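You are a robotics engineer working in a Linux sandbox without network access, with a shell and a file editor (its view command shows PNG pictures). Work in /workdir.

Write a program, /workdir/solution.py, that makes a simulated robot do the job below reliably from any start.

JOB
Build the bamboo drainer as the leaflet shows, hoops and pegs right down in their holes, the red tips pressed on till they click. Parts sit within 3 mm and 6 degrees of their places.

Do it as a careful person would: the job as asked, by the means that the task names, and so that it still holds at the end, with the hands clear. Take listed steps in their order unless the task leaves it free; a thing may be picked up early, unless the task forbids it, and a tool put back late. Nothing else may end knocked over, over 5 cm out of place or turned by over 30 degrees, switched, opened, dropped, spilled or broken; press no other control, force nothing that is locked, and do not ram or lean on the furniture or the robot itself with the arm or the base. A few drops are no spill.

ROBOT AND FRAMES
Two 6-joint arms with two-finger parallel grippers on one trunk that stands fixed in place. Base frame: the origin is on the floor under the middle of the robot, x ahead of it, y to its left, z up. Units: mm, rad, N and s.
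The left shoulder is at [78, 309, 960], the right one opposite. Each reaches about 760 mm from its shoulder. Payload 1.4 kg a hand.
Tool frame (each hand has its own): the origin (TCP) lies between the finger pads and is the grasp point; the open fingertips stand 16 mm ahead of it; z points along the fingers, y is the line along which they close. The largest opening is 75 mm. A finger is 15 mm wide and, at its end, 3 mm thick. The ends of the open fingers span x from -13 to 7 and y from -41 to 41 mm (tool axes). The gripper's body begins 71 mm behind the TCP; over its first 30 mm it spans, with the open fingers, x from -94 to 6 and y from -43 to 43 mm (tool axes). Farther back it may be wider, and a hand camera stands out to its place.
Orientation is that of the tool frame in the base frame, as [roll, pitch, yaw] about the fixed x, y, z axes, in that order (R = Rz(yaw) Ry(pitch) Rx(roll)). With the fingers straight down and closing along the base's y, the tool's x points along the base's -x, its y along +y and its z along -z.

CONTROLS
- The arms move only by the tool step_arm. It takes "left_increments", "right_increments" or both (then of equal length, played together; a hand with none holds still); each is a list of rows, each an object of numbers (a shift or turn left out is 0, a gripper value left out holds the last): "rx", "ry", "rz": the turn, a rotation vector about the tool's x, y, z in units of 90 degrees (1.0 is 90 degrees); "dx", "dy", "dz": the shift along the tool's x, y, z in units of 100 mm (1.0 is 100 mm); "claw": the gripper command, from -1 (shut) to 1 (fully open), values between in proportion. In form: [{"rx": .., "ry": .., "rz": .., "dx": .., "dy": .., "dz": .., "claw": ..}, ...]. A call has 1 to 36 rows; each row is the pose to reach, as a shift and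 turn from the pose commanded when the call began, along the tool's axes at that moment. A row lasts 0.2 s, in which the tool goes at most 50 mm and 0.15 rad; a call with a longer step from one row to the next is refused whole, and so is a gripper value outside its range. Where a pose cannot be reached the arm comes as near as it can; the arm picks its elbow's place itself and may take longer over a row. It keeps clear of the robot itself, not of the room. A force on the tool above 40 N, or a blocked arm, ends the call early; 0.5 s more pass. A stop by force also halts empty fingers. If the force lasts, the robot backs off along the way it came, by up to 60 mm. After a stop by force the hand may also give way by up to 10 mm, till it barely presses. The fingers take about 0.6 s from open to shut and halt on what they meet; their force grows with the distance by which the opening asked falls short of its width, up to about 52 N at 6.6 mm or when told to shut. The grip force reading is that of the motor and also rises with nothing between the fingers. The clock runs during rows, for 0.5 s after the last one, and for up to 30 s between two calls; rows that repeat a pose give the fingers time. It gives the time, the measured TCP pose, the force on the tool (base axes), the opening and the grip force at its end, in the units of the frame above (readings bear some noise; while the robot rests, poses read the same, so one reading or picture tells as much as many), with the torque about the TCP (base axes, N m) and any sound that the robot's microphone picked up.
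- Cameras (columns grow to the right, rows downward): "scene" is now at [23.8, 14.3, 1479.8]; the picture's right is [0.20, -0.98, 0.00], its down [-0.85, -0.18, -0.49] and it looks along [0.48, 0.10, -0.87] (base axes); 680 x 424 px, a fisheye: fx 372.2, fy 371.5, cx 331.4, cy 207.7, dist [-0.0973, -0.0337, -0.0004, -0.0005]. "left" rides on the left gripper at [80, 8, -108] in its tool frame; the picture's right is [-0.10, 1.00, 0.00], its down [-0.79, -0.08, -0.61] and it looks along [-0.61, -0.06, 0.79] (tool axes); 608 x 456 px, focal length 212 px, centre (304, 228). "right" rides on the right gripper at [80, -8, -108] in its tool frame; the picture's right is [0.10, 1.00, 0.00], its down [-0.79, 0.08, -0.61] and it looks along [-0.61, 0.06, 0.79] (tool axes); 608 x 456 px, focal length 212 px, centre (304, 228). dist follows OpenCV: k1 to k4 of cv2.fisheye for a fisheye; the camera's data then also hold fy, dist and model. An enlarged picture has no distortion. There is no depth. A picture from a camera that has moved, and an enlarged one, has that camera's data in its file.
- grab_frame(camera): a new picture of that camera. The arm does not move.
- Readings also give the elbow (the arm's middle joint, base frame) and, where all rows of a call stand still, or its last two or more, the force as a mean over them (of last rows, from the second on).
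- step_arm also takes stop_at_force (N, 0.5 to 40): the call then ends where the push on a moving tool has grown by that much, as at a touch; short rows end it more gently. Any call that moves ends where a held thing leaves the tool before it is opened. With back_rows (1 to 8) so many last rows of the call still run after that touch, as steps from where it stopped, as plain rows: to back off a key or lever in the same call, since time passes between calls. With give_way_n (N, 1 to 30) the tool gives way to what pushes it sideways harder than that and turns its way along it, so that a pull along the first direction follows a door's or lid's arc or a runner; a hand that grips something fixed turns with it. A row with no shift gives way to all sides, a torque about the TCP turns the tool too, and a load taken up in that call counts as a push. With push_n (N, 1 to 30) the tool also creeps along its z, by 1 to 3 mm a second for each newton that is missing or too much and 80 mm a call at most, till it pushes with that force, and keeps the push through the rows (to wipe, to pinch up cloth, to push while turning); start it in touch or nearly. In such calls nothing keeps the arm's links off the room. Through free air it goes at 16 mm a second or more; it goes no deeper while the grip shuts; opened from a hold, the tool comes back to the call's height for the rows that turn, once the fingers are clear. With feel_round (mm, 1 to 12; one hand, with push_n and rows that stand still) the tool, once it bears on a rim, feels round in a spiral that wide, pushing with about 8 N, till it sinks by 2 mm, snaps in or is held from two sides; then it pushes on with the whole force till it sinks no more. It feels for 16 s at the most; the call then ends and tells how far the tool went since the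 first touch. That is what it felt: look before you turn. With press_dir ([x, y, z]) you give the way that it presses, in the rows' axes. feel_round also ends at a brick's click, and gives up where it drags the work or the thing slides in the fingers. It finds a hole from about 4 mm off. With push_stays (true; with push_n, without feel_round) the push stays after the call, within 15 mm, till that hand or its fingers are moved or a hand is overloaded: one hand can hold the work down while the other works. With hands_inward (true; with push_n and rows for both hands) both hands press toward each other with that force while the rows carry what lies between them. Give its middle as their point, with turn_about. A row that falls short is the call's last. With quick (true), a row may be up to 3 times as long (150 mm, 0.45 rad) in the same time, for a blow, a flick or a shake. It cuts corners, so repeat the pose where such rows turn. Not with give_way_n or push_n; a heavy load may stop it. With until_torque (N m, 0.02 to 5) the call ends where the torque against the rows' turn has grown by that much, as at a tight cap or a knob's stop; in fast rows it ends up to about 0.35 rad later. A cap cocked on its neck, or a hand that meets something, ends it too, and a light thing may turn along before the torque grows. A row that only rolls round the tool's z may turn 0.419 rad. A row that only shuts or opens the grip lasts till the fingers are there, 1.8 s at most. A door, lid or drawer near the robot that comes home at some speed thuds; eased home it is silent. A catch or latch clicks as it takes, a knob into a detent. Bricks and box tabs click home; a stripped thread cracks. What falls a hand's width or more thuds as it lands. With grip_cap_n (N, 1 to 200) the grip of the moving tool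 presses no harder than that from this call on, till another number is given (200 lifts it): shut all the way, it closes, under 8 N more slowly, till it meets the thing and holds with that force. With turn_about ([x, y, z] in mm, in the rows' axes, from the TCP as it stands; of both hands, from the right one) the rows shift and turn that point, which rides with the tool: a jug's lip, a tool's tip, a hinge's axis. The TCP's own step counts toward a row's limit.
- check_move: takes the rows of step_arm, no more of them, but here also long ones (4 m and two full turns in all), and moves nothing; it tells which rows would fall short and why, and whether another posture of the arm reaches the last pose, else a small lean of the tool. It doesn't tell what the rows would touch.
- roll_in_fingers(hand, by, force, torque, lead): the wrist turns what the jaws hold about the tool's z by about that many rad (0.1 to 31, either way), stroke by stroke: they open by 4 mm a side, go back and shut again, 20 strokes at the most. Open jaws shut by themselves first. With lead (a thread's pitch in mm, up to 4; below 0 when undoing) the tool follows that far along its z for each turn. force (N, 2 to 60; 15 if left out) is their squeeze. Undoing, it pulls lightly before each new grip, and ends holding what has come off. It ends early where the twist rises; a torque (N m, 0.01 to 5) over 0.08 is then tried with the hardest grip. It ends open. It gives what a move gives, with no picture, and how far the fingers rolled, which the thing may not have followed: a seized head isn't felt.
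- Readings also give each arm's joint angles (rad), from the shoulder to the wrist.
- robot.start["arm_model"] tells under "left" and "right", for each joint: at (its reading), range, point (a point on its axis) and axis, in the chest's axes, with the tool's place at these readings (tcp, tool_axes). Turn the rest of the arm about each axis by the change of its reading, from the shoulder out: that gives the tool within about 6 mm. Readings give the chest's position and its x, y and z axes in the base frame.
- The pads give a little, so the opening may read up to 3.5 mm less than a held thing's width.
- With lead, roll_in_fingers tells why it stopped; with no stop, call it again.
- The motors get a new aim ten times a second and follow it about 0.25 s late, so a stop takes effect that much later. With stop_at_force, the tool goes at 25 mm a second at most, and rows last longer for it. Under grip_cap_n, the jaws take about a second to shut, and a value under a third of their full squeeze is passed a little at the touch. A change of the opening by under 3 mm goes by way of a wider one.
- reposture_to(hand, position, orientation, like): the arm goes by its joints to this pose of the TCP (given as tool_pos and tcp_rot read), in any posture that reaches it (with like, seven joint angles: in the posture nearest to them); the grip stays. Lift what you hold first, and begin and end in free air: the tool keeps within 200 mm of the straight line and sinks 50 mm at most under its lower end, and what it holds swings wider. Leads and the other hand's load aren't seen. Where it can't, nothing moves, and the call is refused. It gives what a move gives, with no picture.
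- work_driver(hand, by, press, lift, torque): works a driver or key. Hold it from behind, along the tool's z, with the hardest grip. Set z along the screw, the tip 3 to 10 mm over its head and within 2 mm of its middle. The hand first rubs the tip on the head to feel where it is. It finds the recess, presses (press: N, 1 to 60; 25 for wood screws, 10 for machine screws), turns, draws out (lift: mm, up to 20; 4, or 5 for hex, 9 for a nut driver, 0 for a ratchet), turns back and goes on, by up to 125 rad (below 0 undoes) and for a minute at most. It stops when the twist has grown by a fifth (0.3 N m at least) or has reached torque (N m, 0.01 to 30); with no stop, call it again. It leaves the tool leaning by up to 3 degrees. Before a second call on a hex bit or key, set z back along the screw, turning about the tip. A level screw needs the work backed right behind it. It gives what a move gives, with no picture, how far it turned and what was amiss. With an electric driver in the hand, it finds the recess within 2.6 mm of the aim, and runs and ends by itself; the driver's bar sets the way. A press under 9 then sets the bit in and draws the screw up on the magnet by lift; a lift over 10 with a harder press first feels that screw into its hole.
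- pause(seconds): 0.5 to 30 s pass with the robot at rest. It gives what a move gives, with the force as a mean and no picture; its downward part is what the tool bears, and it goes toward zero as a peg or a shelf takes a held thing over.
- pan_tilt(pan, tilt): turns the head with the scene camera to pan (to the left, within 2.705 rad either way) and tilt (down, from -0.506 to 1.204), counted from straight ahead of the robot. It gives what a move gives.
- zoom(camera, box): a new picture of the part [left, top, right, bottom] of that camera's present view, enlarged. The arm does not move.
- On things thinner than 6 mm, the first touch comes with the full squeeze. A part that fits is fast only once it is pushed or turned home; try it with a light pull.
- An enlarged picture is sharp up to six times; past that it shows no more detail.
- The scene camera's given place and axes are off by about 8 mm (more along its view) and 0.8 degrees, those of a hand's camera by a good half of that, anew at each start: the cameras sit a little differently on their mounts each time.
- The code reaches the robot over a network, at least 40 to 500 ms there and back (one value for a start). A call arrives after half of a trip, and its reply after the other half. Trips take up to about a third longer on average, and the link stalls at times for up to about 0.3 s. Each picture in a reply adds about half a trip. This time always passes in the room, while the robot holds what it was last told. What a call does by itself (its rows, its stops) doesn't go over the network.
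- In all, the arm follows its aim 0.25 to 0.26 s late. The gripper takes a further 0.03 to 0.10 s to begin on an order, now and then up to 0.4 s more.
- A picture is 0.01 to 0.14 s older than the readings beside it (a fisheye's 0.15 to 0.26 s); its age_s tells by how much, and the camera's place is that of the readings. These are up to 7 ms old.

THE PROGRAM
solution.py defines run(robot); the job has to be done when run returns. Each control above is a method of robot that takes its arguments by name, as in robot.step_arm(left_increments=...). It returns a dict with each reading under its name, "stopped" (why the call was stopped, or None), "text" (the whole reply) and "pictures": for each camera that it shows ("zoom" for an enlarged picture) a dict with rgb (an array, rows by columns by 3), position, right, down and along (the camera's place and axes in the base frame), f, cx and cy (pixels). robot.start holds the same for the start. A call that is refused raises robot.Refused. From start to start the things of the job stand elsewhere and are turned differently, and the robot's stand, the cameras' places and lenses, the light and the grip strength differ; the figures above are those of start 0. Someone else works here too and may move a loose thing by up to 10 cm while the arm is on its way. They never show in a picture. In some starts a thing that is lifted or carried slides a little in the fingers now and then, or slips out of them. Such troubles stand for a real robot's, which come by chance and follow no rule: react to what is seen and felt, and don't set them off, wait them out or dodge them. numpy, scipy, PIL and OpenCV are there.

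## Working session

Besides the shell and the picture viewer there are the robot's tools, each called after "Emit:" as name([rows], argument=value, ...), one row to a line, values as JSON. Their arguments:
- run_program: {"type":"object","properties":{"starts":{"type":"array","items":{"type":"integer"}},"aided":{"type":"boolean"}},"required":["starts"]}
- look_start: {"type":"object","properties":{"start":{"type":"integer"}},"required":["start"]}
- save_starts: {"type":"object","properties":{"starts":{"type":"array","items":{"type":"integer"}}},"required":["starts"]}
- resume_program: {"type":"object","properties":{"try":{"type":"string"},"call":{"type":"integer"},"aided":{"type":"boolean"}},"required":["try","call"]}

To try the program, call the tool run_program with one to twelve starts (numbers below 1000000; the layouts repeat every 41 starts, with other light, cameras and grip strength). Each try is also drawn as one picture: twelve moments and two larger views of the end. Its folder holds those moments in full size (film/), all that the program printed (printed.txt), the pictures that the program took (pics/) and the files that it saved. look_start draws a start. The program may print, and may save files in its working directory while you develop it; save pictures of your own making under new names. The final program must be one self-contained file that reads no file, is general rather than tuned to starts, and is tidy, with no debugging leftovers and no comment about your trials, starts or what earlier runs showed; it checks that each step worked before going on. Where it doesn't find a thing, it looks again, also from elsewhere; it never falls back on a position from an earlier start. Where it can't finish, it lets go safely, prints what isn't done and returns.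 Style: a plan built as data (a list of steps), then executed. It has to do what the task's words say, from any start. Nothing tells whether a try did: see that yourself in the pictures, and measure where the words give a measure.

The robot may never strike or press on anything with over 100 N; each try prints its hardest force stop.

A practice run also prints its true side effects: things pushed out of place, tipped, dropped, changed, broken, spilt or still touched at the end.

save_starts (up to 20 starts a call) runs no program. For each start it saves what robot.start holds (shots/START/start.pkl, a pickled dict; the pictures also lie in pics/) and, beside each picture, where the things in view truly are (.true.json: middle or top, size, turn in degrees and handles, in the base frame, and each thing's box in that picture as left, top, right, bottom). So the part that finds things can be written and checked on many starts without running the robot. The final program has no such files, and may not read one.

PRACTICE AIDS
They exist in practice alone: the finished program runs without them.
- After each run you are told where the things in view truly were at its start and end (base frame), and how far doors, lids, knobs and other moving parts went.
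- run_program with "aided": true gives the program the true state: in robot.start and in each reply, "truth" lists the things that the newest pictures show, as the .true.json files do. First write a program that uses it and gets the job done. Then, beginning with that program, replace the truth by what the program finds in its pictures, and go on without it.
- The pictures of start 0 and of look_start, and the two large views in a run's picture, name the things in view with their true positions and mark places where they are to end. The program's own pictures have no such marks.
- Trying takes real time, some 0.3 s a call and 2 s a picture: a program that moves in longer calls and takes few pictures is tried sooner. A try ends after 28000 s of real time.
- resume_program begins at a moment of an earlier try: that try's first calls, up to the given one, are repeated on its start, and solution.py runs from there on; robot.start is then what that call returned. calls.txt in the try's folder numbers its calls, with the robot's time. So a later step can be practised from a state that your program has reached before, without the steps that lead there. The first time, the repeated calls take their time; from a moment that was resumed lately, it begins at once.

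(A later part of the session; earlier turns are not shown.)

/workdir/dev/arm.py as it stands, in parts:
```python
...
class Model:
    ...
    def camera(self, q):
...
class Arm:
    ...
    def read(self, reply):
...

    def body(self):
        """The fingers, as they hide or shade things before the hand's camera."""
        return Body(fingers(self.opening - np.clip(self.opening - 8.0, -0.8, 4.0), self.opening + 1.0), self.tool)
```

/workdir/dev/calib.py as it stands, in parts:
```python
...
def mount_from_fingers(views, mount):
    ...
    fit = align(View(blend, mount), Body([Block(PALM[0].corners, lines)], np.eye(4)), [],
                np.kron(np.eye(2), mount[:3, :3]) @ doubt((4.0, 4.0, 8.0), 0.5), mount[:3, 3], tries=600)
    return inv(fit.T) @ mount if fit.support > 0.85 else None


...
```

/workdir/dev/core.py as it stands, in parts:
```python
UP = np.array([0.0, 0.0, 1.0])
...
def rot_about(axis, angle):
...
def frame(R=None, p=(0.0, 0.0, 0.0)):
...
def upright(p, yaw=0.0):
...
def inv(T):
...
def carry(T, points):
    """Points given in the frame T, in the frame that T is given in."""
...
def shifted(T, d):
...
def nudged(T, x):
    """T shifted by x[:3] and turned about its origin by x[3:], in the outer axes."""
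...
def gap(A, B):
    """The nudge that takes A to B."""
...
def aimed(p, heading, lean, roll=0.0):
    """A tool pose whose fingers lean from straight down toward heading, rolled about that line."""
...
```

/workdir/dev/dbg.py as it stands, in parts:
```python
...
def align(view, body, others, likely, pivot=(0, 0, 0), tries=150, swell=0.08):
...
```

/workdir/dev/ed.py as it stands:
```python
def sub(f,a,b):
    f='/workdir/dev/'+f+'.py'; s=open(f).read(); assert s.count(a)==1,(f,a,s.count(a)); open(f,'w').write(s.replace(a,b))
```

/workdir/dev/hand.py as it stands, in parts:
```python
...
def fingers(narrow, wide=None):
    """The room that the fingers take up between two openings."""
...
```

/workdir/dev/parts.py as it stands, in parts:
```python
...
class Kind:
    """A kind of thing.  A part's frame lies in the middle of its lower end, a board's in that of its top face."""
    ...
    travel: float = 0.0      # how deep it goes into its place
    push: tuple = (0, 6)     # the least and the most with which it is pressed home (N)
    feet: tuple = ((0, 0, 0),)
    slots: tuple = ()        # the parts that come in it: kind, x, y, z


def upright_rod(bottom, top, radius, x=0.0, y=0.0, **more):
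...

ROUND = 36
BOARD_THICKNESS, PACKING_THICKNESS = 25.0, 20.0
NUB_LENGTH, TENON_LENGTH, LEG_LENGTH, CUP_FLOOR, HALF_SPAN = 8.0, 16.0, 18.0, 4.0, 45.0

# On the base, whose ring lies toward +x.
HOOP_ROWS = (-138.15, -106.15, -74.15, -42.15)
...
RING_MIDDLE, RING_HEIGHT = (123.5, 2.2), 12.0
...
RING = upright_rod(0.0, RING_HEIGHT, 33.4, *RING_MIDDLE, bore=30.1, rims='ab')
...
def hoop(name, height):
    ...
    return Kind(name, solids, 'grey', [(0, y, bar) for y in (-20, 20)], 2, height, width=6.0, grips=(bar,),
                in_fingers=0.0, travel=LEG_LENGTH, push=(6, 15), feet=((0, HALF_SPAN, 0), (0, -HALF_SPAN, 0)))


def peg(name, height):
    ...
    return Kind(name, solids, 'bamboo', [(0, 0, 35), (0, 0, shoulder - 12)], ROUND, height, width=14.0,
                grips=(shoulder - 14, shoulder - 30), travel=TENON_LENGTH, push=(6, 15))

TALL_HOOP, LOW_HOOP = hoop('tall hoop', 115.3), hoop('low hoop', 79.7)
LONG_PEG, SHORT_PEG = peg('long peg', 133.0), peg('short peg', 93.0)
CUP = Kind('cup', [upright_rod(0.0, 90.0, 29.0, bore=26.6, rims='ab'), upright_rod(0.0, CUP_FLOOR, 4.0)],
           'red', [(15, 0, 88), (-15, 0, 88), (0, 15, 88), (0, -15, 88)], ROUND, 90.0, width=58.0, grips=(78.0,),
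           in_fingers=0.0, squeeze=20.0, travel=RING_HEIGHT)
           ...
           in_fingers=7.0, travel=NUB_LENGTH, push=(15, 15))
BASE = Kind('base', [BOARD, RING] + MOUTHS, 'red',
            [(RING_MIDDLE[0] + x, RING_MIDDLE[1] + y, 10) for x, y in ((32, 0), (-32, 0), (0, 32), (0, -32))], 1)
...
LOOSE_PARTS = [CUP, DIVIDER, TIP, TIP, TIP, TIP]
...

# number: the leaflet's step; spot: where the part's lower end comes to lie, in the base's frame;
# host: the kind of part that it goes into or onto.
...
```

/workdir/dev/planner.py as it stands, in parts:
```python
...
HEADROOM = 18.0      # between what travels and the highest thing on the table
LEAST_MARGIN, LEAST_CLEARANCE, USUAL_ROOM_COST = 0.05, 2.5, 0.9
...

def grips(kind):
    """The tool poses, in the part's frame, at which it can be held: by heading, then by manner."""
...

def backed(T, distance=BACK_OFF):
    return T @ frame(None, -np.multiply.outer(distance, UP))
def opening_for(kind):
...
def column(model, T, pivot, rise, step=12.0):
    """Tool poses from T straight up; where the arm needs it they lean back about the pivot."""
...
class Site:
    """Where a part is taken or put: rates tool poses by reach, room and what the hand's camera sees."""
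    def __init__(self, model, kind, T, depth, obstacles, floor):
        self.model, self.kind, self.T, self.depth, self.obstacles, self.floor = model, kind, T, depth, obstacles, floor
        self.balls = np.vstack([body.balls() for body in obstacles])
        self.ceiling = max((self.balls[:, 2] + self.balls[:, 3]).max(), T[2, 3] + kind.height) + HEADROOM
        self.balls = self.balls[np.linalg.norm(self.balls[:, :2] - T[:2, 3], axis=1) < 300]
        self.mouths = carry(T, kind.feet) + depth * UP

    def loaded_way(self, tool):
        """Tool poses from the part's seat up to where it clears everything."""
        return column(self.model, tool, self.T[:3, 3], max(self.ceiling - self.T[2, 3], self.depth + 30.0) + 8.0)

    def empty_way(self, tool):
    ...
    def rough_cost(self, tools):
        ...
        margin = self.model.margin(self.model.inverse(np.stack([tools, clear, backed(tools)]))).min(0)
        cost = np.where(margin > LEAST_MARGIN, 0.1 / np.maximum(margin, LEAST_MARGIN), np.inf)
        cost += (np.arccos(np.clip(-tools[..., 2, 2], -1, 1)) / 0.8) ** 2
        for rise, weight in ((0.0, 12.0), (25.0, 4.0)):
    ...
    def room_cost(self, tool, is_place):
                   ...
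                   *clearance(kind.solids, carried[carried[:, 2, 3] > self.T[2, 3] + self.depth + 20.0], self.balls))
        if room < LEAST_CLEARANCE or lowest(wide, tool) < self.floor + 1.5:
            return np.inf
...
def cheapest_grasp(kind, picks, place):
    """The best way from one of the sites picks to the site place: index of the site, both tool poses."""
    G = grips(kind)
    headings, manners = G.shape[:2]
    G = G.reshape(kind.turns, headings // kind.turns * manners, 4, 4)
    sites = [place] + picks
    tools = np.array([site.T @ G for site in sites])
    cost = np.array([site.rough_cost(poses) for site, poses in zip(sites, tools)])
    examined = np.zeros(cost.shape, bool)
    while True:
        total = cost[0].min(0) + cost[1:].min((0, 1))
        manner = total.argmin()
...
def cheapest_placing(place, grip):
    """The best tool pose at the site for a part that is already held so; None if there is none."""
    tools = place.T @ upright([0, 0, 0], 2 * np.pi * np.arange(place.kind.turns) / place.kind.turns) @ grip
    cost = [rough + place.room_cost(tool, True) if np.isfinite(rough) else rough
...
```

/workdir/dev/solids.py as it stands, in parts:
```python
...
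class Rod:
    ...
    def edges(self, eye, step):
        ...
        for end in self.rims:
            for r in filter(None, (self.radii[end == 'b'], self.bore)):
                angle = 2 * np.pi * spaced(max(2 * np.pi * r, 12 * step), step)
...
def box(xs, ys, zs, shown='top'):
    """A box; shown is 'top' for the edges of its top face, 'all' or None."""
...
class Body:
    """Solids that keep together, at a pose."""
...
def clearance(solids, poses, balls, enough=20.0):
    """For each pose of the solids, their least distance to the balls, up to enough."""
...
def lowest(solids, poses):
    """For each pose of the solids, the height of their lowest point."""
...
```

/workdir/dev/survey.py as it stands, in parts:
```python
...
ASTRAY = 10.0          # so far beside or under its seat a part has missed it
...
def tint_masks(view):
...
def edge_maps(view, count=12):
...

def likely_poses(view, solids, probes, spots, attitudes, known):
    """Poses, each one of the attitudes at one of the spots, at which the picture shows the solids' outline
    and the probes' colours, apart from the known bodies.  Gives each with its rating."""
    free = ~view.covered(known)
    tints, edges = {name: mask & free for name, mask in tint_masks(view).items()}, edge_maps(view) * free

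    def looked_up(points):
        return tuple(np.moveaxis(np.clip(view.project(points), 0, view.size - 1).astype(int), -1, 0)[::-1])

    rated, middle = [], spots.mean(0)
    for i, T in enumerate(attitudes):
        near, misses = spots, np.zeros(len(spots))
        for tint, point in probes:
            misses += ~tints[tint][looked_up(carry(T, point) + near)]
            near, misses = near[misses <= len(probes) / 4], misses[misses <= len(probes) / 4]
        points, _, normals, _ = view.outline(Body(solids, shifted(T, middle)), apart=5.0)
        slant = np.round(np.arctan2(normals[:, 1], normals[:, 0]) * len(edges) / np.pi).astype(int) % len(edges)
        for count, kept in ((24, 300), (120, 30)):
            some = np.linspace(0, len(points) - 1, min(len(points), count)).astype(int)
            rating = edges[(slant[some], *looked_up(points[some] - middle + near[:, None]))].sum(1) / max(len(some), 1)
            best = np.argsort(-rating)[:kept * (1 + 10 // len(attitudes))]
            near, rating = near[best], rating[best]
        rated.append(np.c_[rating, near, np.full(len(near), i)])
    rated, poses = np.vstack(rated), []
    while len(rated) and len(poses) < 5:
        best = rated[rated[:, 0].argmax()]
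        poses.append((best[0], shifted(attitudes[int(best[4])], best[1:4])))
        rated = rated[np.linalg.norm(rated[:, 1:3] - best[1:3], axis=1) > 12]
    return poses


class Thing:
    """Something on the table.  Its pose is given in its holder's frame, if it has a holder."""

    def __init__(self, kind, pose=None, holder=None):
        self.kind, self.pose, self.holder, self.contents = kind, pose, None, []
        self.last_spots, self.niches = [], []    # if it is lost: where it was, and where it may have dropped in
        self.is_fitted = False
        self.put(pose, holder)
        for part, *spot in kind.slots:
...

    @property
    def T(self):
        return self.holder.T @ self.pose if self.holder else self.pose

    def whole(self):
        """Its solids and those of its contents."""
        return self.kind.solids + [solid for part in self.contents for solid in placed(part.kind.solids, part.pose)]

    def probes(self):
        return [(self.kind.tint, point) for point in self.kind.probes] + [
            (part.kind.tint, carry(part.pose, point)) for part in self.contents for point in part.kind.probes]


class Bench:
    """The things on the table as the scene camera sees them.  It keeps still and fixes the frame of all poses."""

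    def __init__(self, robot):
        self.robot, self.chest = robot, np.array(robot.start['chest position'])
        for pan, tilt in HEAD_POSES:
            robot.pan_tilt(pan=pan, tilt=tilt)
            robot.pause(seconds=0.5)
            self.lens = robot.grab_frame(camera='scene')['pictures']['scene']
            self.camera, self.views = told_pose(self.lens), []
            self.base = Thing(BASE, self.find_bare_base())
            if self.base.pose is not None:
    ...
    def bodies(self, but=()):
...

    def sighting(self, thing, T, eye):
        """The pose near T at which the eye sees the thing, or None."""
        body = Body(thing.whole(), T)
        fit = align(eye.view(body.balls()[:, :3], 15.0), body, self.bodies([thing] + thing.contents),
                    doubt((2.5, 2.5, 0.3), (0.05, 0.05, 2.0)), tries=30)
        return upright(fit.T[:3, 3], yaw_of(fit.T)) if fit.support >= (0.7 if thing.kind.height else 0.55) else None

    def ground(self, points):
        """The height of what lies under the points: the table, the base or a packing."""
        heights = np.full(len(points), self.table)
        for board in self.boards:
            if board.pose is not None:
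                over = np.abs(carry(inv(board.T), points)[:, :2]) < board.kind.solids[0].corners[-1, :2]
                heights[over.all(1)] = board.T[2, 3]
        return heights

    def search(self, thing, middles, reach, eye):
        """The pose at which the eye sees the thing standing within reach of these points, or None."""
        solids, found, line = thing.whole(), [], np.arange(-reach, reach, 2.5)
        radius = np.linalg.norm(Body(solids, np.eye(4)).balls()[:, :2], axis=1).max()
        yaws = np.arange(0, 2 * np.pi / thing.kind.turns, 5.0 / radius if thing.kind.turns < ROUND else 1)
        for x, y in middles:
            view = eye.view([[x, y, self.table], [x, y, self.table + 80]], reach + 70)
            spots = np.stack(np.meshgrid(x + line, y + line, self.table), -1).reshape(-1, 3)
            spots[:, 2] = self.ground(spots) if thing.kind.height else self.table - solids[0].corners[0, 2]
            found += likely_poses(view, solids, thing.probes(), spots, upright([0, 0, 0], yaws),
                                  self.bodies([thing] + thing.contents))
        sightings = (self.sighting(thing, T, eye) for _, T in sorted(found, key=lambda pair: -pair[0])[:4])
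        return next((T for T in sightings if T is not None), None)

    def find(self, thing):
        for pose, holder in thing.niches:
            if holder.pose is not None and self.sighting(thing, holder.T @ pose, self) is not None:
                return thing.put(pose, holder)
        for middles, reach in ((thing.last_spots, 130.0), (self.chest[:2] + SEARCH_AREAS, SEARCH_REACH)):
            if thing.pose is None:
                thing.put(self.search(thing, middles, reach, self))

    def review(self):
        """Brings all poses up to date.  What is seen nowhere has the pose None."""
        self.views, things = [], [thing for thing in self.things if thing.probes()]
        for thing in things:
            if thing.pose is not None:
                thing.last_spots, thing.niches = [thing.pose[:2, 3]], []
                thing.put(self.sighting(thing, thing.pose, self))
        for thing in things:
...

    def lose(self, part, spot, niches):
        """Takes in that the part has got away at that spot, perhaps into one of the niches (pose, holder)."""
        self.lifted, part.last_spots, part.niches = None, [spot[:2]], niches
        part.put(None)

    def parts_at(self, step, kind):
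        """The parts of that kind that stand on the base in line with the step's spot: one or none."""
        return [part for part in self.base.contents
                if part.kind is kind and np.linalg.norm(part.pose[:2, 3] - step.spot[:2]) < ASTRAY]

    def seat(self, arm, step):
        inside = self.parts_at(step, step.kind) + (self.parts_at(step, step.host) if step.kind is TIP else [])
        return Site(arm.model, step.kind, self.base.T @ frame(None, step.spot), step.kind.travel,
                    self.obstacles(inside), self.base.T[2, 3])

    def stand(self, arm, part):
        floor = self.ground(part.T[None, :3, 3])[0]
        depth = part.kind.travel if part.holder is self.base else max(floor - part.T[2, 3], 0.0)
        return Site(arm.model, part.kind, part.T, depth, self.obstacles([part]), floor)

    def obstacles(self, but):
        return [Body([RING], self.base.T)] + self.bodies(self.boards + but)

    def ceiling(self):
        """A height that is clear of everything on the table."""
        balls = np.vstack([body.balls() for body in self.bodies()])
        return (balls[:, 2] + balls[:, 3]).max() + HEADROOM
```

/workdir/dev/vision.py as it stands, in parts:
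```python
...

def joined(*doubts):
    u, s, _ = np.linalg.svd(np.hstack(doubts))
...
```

```bash
cd /workdir/dev; python3 - <<'E'
from ed import sub
# ---- parts
sub('parts', """    push: tuple = (0, 6)     # the least and the most with which it is pressed home (N)
    feet: tuple = ((0, 0, 0),)
""", """    feel: float = 3.0        # how widely it is circled to find the way in
    push: tuple = (0, 6)     # the least and the most with which it is pressed home (N)
    feet: tuple = ((0, 0, 0),)
    tumbles: tuple = ()      # the poses in which it may come to rest after a fall
""")
sub('parts', """

ROUND = 36
""", """

def tumbled(height, radius, tilt=90, roll=0):
    \"\"\"The pose of a part that is tilted by so many degrees and rests on the level with its middle over the origin.\"\"\"
    tilt, roll = np.radians([tilt, roll])
    return frame(rot_about('y', tilt) @ rot_about('z', roll),
                 (-height / 2 * np.sin(tilt), 0, radius * np.sin(tilt) - min(height * np.cos(tilt), 0)))


ROUND = 36
""")
sub('parts', """                in_fingers=0.0, travel=LEG_LENGTH, push=(6, 15), feet=((0, HALF_SPAN, 0), (0, -HALF_SPAN, 0)))""",
"""                in_fingers=-5.0, travel=LEG_LENGTH, feel=6.0, push=(6, 15),
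                feet=((0, HALF_SPAN, 0), (0, -HALF_SPAN, 0)),
                tumbles=[tumbled(height, 3.0, tilt) for tilt in (90, 70, 50, 35, 20)])""")
sub('parts', """                grips=(shoulder - 14, shoulder - 30), travel=TENON_LENGTH, push=(6, 15))""",
"""                grips=(shoulder - 24, shoulder - 14), travel=TENON_LENGTH, feel=6.0, push=(6, 15),
                tumbles=[tumbled(height, 6.85)])""")
s=open('parts.py').read()
a=s.index("CUP = Kind("); b=s.index("BASE = Kind(")
s=s[:a]+'''CUP = Kind('cup', [upright_rod(CUP_FLOOR, 90.0, 29.0, bore=26.6, rims='b'),
                   upright_rod(0.0, CUP_FLOOR, 29.0, bore=0.1, rims='a')],
           'red', [(15, 0, 88), (-15, 0, 88), (0, 15, 88), (0, -15, 88)], ROUND, 90.0, width=58.0, grips=(64.0, 78.0),
           in_fingers=0.0, squeeze=20.0, travel=RING_HEIGHT, tumbles=[tumbled(90.0, 29.0), tumbled(90.0, 29.0, 180)])
DIVIDER = Kind('divider', [box((-25, 25), (-1.15, 1.15), (0, 80), 'all'), box((-1.15, 1.15), (-25, 25), (0, 80), 'all'),
                           upright_rod(80.0, 108.5, 6.9, rims='ab')],
               'grey', [(0, 0, z) for z in (60, 80, 100)], 4, 110.0, width=14.0, grips=(97.0, 103.0),
               in_fingers=5.0, travel=CUP.height - CUP_FLOOR, tumbles=[tumbled(110.0, 18.5, roll=45)])
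TIP = Kind('red tip', [upright_rod(0.0, 1.25, 7.6), upright_rod(-0.01, 0.0, 4.0, rims='a'),
                       upright_rod(1.25, 16.3, 8.88, rims='a'), upright_rod(16.3, 19.2, 8.88, radius_b=7.48, rims='b')],
           'red', [(0, 0, 6), (3, 3, 16), (-3, -3, 16)], ROUND, 19.2, width=17.7, grips=(15.0,), in_fingers=7.0,
           travel=NUB_LENGTH, feel=2.0, push=(15, 15), tumbles=[tumbled(19.2, 8.88), tumbled(19.2, 8.88, 180)])
'''+s[b:]
a=s.index("# number: the leaflet's step")
s=s[:a]+'''# number: the leaflet's step; spot: where the part's lower end comes to lie, in the base's frame.
Step = namedtuple('Step', 'number kind spot')
LEAFLET = (
    [Step(2, TALL_HOOP, (x, 0.0, -LEG_LENGTH)) for x in HOOP_ROWS[:2]]
    + [Step(3, LOW_HOOP, (x, 0.0, -LEG_LENGTH)) for x in HOOP_ROWS[2:]]
    + [Step(4, CUP, (*RING_MIDDLE, 0.0)), Step(5, DIVIDER, (*RING_MIDDLE, CUP_FLOOR))]
    + [Step(6, LONG_PEG, (x, y, -TENON_LENGTH)) for x, y in LONG_PEG_HOLES]
    + [Step(7, SHORT_PEG, (x, y, -TENON_LENGTH)) for x, y in SHORT_PEG_HOLES]
    + [Step(8, TIP, (x, y, kind.height - TENON_LENGTH - NUB_LENGTH))
       for kind, holes in ((LONG_PEG, LONG_PEG_HOLES), (SHORT_PEG, SHORT_PEG_HOLES)) for x, y in holes])
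'''
open('parts.py','w').write(s)
sub('solids', "for r in filter(None, (self.radii[end == 'b'], self.bore)):", "for r in filter(lambda r: r > 1, (self.radii[end == 'b'], self.bore)):")

# ---- planner
s=open('planner.py').read()
a=s.index("def grips("); b=s.index("def backed(")
s=s[:a]+'''def stands(T):
    return T[2, 2] > 0.95


def turnings(kind):
    return upright([0, 0, 0], 2 * np.pi * np.arange(kind.turns) / kind.turns)


def grips(kind, is_tumbled):
    """The tool poses, in the part's frame, at which it can be held, by turning and manner; and each manner's cost.
    A part that has tumbled may also be held from below, nearer the fingertips and, a hoop, by a leg."""
    if len(kind.feet) > 1:
        holds = [(0, kind.grips[0], 90, roll) for roll in range(-55, 56, 5)]
        holds += [(y, kind.height - 28, 0, 0) for _, y, _ in kind.feet if is_tumbled]
    else:
        holds = [(0, z, heading, 0) for z in kind.grips for heading in range(0, 360 // kind.turns, 10)]
    aheads = [kind.in_fingers] + [9.0, 11.5, 14.0, 16.5] * is_tumbled
    y, z, *angles, ahead = np.array([(*hold, lean, ahead) for hold in holds for ahead in aheads
                                     for lean in range(-10, 191 if is_tumbled else 66, 5)], float).T
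    heading, roll, lean = np.radians(angles)
    poses = aimed(np.c_[0 * y, y, z], heading, lean, roll) @ frame(None, -np.outer(ahead, UP))
    return turnings(kind)[:, None] @ poses, 0.05 * np.abs(z - kind.grips[0]) + 0.2 * (ahead - kind.in_fingers)


'''+s[b:]
open('planner.py','w').write(s)
sub('planner', """        self.balls = np.vstack([body.balls() for body in obstacles])
        self.ceiling = max((self.balls[:, 2] + self.balls[:, 3]).max(), T[2, 3] + kind.height) + HEADROOM
        self.balls = self.balls[np.linalg.norm(self.balls[:, :2] - T[:2, 3], axis=1) < 300]
""", """        self.ceiling = highest(obstacles + [Body(kind.solids, T)]) + HEADROOM
        self.balls = np.vstack([body.balls() for body in obstacles])
        self.balls = self.balls[np.linalg.norm(self.balls[:, :2] - T[:2, 3], axis=1) < 300]
""")
sub('planner', """        return column(self.model, tool, self.T[:3, 3], max(self.ceiling - self.T[2, 3], self.depth + 30.0) + 8.0)
""", """        rise = max(self.ceiling - lowest(self.kind.solids, self.T), self.depth + 30.0) + 6.0
        return column(self.model, tool, self.T[:3, 3], rise)
""")
sub('planner', """        cost = np.where(margin > LEAST_MARGIN, 0.1 / np.maximum(margin, LEAST_MARGIN), np.inf)
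""", """        good = (margin > LEAST_MARGIN) & (lowest(fingers(opening_for(self.kind)), tools) > self.floor - 0.5)
        cost = np.where(good, 0.1 / np.maximum(margin, LEAST_MARGIN), np.inf)
""")
sub('planner', """        if room < LEAST_CLEARANCE or lowest(wide, tool) < self.floor + 1.5:""", """        if room < LEAST_CLEARANCE:""")
sub('planner', """    G = grips(kind)
    headings, manners = G.shape[:2]
    G = G.reshape(kind.turns, headings // kind.turns * manners, 4, 4)
    sites = [place] + picks
""", """    sites = [place] + picks
    G, extra = grips(kind, not all(stands(site.T) for site in sites))
""")
sub('planner', "total = cost[0].min(0) + cost[1:].min((0, 1))", "total = cost[0].min(0) + cost[1:].min((0, 1)) + extra")
sub('planner', "place.T @ upright([0, 0, 0], 2 * np.pi * np.arange(place.kind.turns) / place.kind.turns) @ grip", "place.T @ turnings(place.kind) @ grip")
open('solids.py','a').write('''

def highest(bodies):
    balls = np.vstack([body.balls() for body in bodies])
    return (balls[:, 2] + balls[:, 3]).max()
''')
sub('vision', '''def joined(*doubts):''', '''def own_axes(T, likely):
    """Likely nudges that are given in the outer axes, in those of T."""
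    return np.kron(np.eye(2), T[:3, :3].T) @ likely


def joined(*doubts):''')
sub('calib', "np.kron(np.eye(2), mount[:3, :3]) @ doubt((4.0, 4.0, 8.0), 0.5)", "own_axes(inv(mount), doubt((4.0, 4.0, 8.0), 0.5))")

# ---- survey
s=open('survey.py').read()
a=s.index("    def sighting("); b=s.index("    def ground(")
s=s[:a]+'''    def sighting(self, thing, T, eye):
        """The pose near T at which the eye sees the thing, or None; and how much of the picture speaks for it."""
        body, is_level = Body(thing.whole(), T), abs(T[2, 2]) > 0.999
        likely = doubt((2.5, 2.5, 0.3), (0.05, 0.05, 2.0)) if is_level else doubt((2.5, 2.5, 1.0), 4.0)
        view = eye.view(body.balls()[:, :3], 15.0)
        fit = align(view, body, self.bodies([thing] + thing.contents) + eye.in_the_way(), own_axes(T, likely),
                    thing.kind.height / 2 * UP, tries=30 if is_level else 100)
        if fit.support < (0.7 if thing.kind.height else 0.55):
            return None, 0.0
        T = nudged(T, gap(T, fit.T) * [1, 1, 1, 0, 0, 1]) if is_level else fit.T
        return T, (fit.support - 0.5) * fit.count / view.f

    @staticmethod
    def in_the_way():
        return []

'''+s[b:]
a=s.index("    def search("); b=s.index("    def review(")
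s=s[:a]+'''    def search(self, thing, middles, reach, eye):
        """The pose at which the eye sees the thing within reach of these points, or None."""
        kind, solids, line = thing.kind, thing.whole(), np.arange(-reach, reach, 2.5)
        known, guesses = self.bodies([thing] + thing.contents) + eye.in_the_way(), []
        for x, y in middles:
            view = eye.view([[x, y, self.table], [x, y, self.table + 80]], reach + 70)
            spots = np.stack(np.meshgrid(x + line, y + line, self.table), -1).reshape(-1, 3)
            spots[:, 2] = self.ground(spots) if kind.height else self.table - solids[0].corners[0, 2]
            guesses.append(likely_poses(view, solids, thing.probes(), spots, thing.attitudes(), known))
        sightings = [self.sighting(thing, T, eye) for rivals in zip(*guesses)
                     for _, T in sorted(sum(rivals, []), key=lambda guess: -guess[0])[:4]]
        return max(sightings, key=lambda sighting: sighting[1], default=[None])[0]

    def find(self, thing):
        for pose, holder in thing.niches:
            is_open = holder.pose is not None and not holder.parts_at(pose, thing.kind)
            if is_open and self.sighting(thing, holder.T @ pose, self)[0] is not None:
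                return thing.put(pose, holder)
        for middles, reach in ((thing.last_spots, 130.0), (self.chest[:2] + SEARCH_AREAS, SEARCH_REACH)):
            if thing.pose is None:
                thing.put(self.search(thing, middles, reach, self))
        if thing.pose is None and thing.last_spots and not thing.may_lie:
            thing.may_lie = True
            self.find(thing)

'''+s[b:]
s=s.replace("thing.put(self.sighting(thing, thing.pose, self))","thing.put(self.sighting(thing, thing.pose, self)[0])")
s=s.replace("thing.last_spots, thing.niches = [thing.pose[:2, 3]], []","thing.last_spots, thing.niches = [thing.middle[:2]], []")
a=s.index("    def lose(")
s=s[:a]+'''    def lose(self, part, spot, niches):
        """Takes in that the part has got away at that spot, perhaps into one of the niches."""
        self.lifted, part.last_spots, part.niches, part.may_lie = None, [spot[:2]], niches, True
        part.put(None)

    def site(self, arm, part, place):
        """The site for taking the part from that place, or for putting it there."""
        kind, (pose, holder) = part.kind, place
        T = holder.T @ pose if holder else pose
        pegs = holder.parts_at(pose) if holder and kind is TIP else []
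        obstacles = [Body([RING], self.base.T)] + self.bodies(self.boards + pegs + [part])
        floor = self.ground(Body(kind.solids, T).balls()[:, :3]).max()
        return Site(arm.model, kind, T, kind.travel if holder else 0.0, obstacles, floor)

    def stopovers(self, part):
        """Places in which the part could be left for a while: empty slots, and clear spots on the boards."""
        kind, others = part.kind, np.vstack([body.balls() for body in self.bodies(self.boards + [part])]
                                            + [Body([RING], self.base.T).balls()])
        boards = [board for board in self.boards if board.pose is not None]
        slots = [Place(upright(spot), board) for board in boards for owner, *spot in board.kind.slots
                 if owner.feet == kind.feet and owner.width == kind.width and not board.parts_at(upright(spot))]
        rests = [np.eye(4)] * (not kind.travel or kind not in SLOTTED) + [
            upright([0, 0, 0], yaw) @ kind.tumbles[0] for yaw in np.radians(np.arange(0, 360, 45))]
        grid = np.stack(np.meshgrid(*[np.linspace(-1, 1, 9)] * 2, 0.0), -1).reshape(-1, 3)
        places = slots
        for rest in rests:
            for board in sorted(boards, key=lambda board: np.linalg.norm(board.T[:3, 3] - part.middle)):
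                poses = shifted(rest, carry(board.T, grid * board.kind.solids[0].corners[-1]))
                room = clearance(kind.solids, poses, others, 80.0)
                points = carry(inv(board.T) @ poses, Body(kind.solids, np.eye(4)).balls()[:, :3])
                edge = (board.kind.solids[0].corners[-1] - np.abs(points))[..., :2].min((1, 2))
                merit = np.minimum(room, 3 * edge)
                places += [Place(poses[merit.argmax()], None)] * int(merit.max() > 25)
        return places

    def ceiling(self):
        """A height that is clear of everything on the table."""
        return highest(self.bodies()) + HEADROOM
'''
s=s.replace('''class Thing:
    """Something''','''# A pose in the frame of the board that holds the part there, or in the bench's if it is loose.
Place = namedtuple('Place', 'pose holder')


class Thing:
    """Something''')
s=s.replace("        self.is_fitted = False\n","        self.is_fitted = self.may_lie = False\n")
s=s.replace('''    def whole(self):''','''    @property
    def place(self):
        return Place(self.pose, self.holder)

    @property
    def middle(self):
        return carry(self.T, self.kind.height / 2 * UP)

    def parts_at(self, pose, kind=None):
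        """Those of its contents, or of one kind among them, that stand in line with the pose."""
        return [part for part in self.contents
                if kind in (None, part.kind) and np.linalg.norm((part.pose - pose)[:2, 3]) < ASTRAY]

    def attitudes(self):
        """For each way in which it may rest on the level, its poses turned all round, 5 mm apart at its ends."""
        found = []
        for rest in [np.eye(4)] + list(self.kind.tumbles) * self.may_lie:
            radius = np.linalg.norm(Body(self.whole(), rest).balls()[:, :2], axis=1).max()
            turns = self.kind.turns if abs(rest[2, 2]) > 0.999 else 1
            step = 1.0 if turns == ROUND else 5.0 / max(radius, 20.0)
            found.append(upright([0, 0, 0], np.arange(0, 2 * np.pi / turns, step)) @ rest)
        return found

    def whole(self):''')
a=s.index("def likely_poses("); b=s.index("# A pose in the frame of the board")
s=s[:a]+'''def likely_poses(view, solids, probes, spots, attitudes, known):
    """For each set of attitudes, the few poses, each one of them at one of the spots, at which the picture best
    shows the solids' outline and the probes' colours, apart from the known bodies.  Gives each with its rating."""
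    free = ~view.covered(known)
    tints, edges = {name: mask & free for name, mask in tint_masks(view).items()}, edge_maps(view) * free

    def looked_up(points):
        return tuple(np.moveaxis(np.clip(view.project(points), 0, view.size - 1).astype(int), -1, 0)[::-1])

    def rated(T, many):
        near, misses, middle = spots, np.zeros(len(spots)), spots.mean(0)
        for tint, point in probes:
            misses += ~tints[tint][looked_up(carry(T, point) + near)]
            near, misses = near[misses <= len(probes) / 4], misses[misses <= len(probes) / 4]
        points, _, normals, _ = view.outline(Body(solids, shifted(T, middle)), apart=5.0)
        slant = np.round(np.arctan2(normals[:, 1], normals[:, 0]) * len(edges) / np.pi).astype(int) % len(edges)
        for count, kept in ((24, 300), (120, 30)):
            some = np.linspace(0, len(points) - 1, min(len(points), count)).astype(int)
            rating = edges[(slant[some], *looked_up(points[some] - middle + near[:, None]))].sum(1) / max(len(some), 1)
            best = np.argsort(-rating)[:kept * many]
            near, rating = near[best], rating[best]
        return [(value, spot, T) for value, spot in zip(rating, near)]

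    def few_best(poses):
        guesses, chosen = [guess for T in poses for guess in rated(T, 1 + 10 // len(poses))], []
        for value, spot, T in sorted(guesses, key=lambda guess: -guess[0]):
            if len(chosen) < 4 and all(np.linalg.norm(spot - other) > 12 or T[:3, 2] @ U[:3, 2] < 0
                                       for _, other, U in chosen):
                chosen.append((value, spot, T))
        return [(value, shifted(T, spot)) for value, spot, T in chosen]

    return [few_best(poses) for poses in attitudes]


'''+s[b:]
s=s.replace("[np.eye(4)] * (not kind.travel or kind not in SLOTTED)","[np.eye(4)] * (kind in LOOSE_PARTS)")
open('survey.py','w').write(s)
sub('arm', '''    def body(self):
        """The fingers, as they hide or shade things before the hand's camera."""
        return Body(fingers(self.opening - np.clip(self.opening - 8.0, -0.8, 4.0), self.opening + 1.0), self.tool)
''','''    def in_the_way(self):
        """The fingers, as they hide or shade things before the hand's camera."""
        return [Body(fingers(self.opening - np.clip(self.opening - 8.0, -0.8, 4.0), self.opening + 1.0), self.tool)]
''')
E
```

```text
(no output)
```

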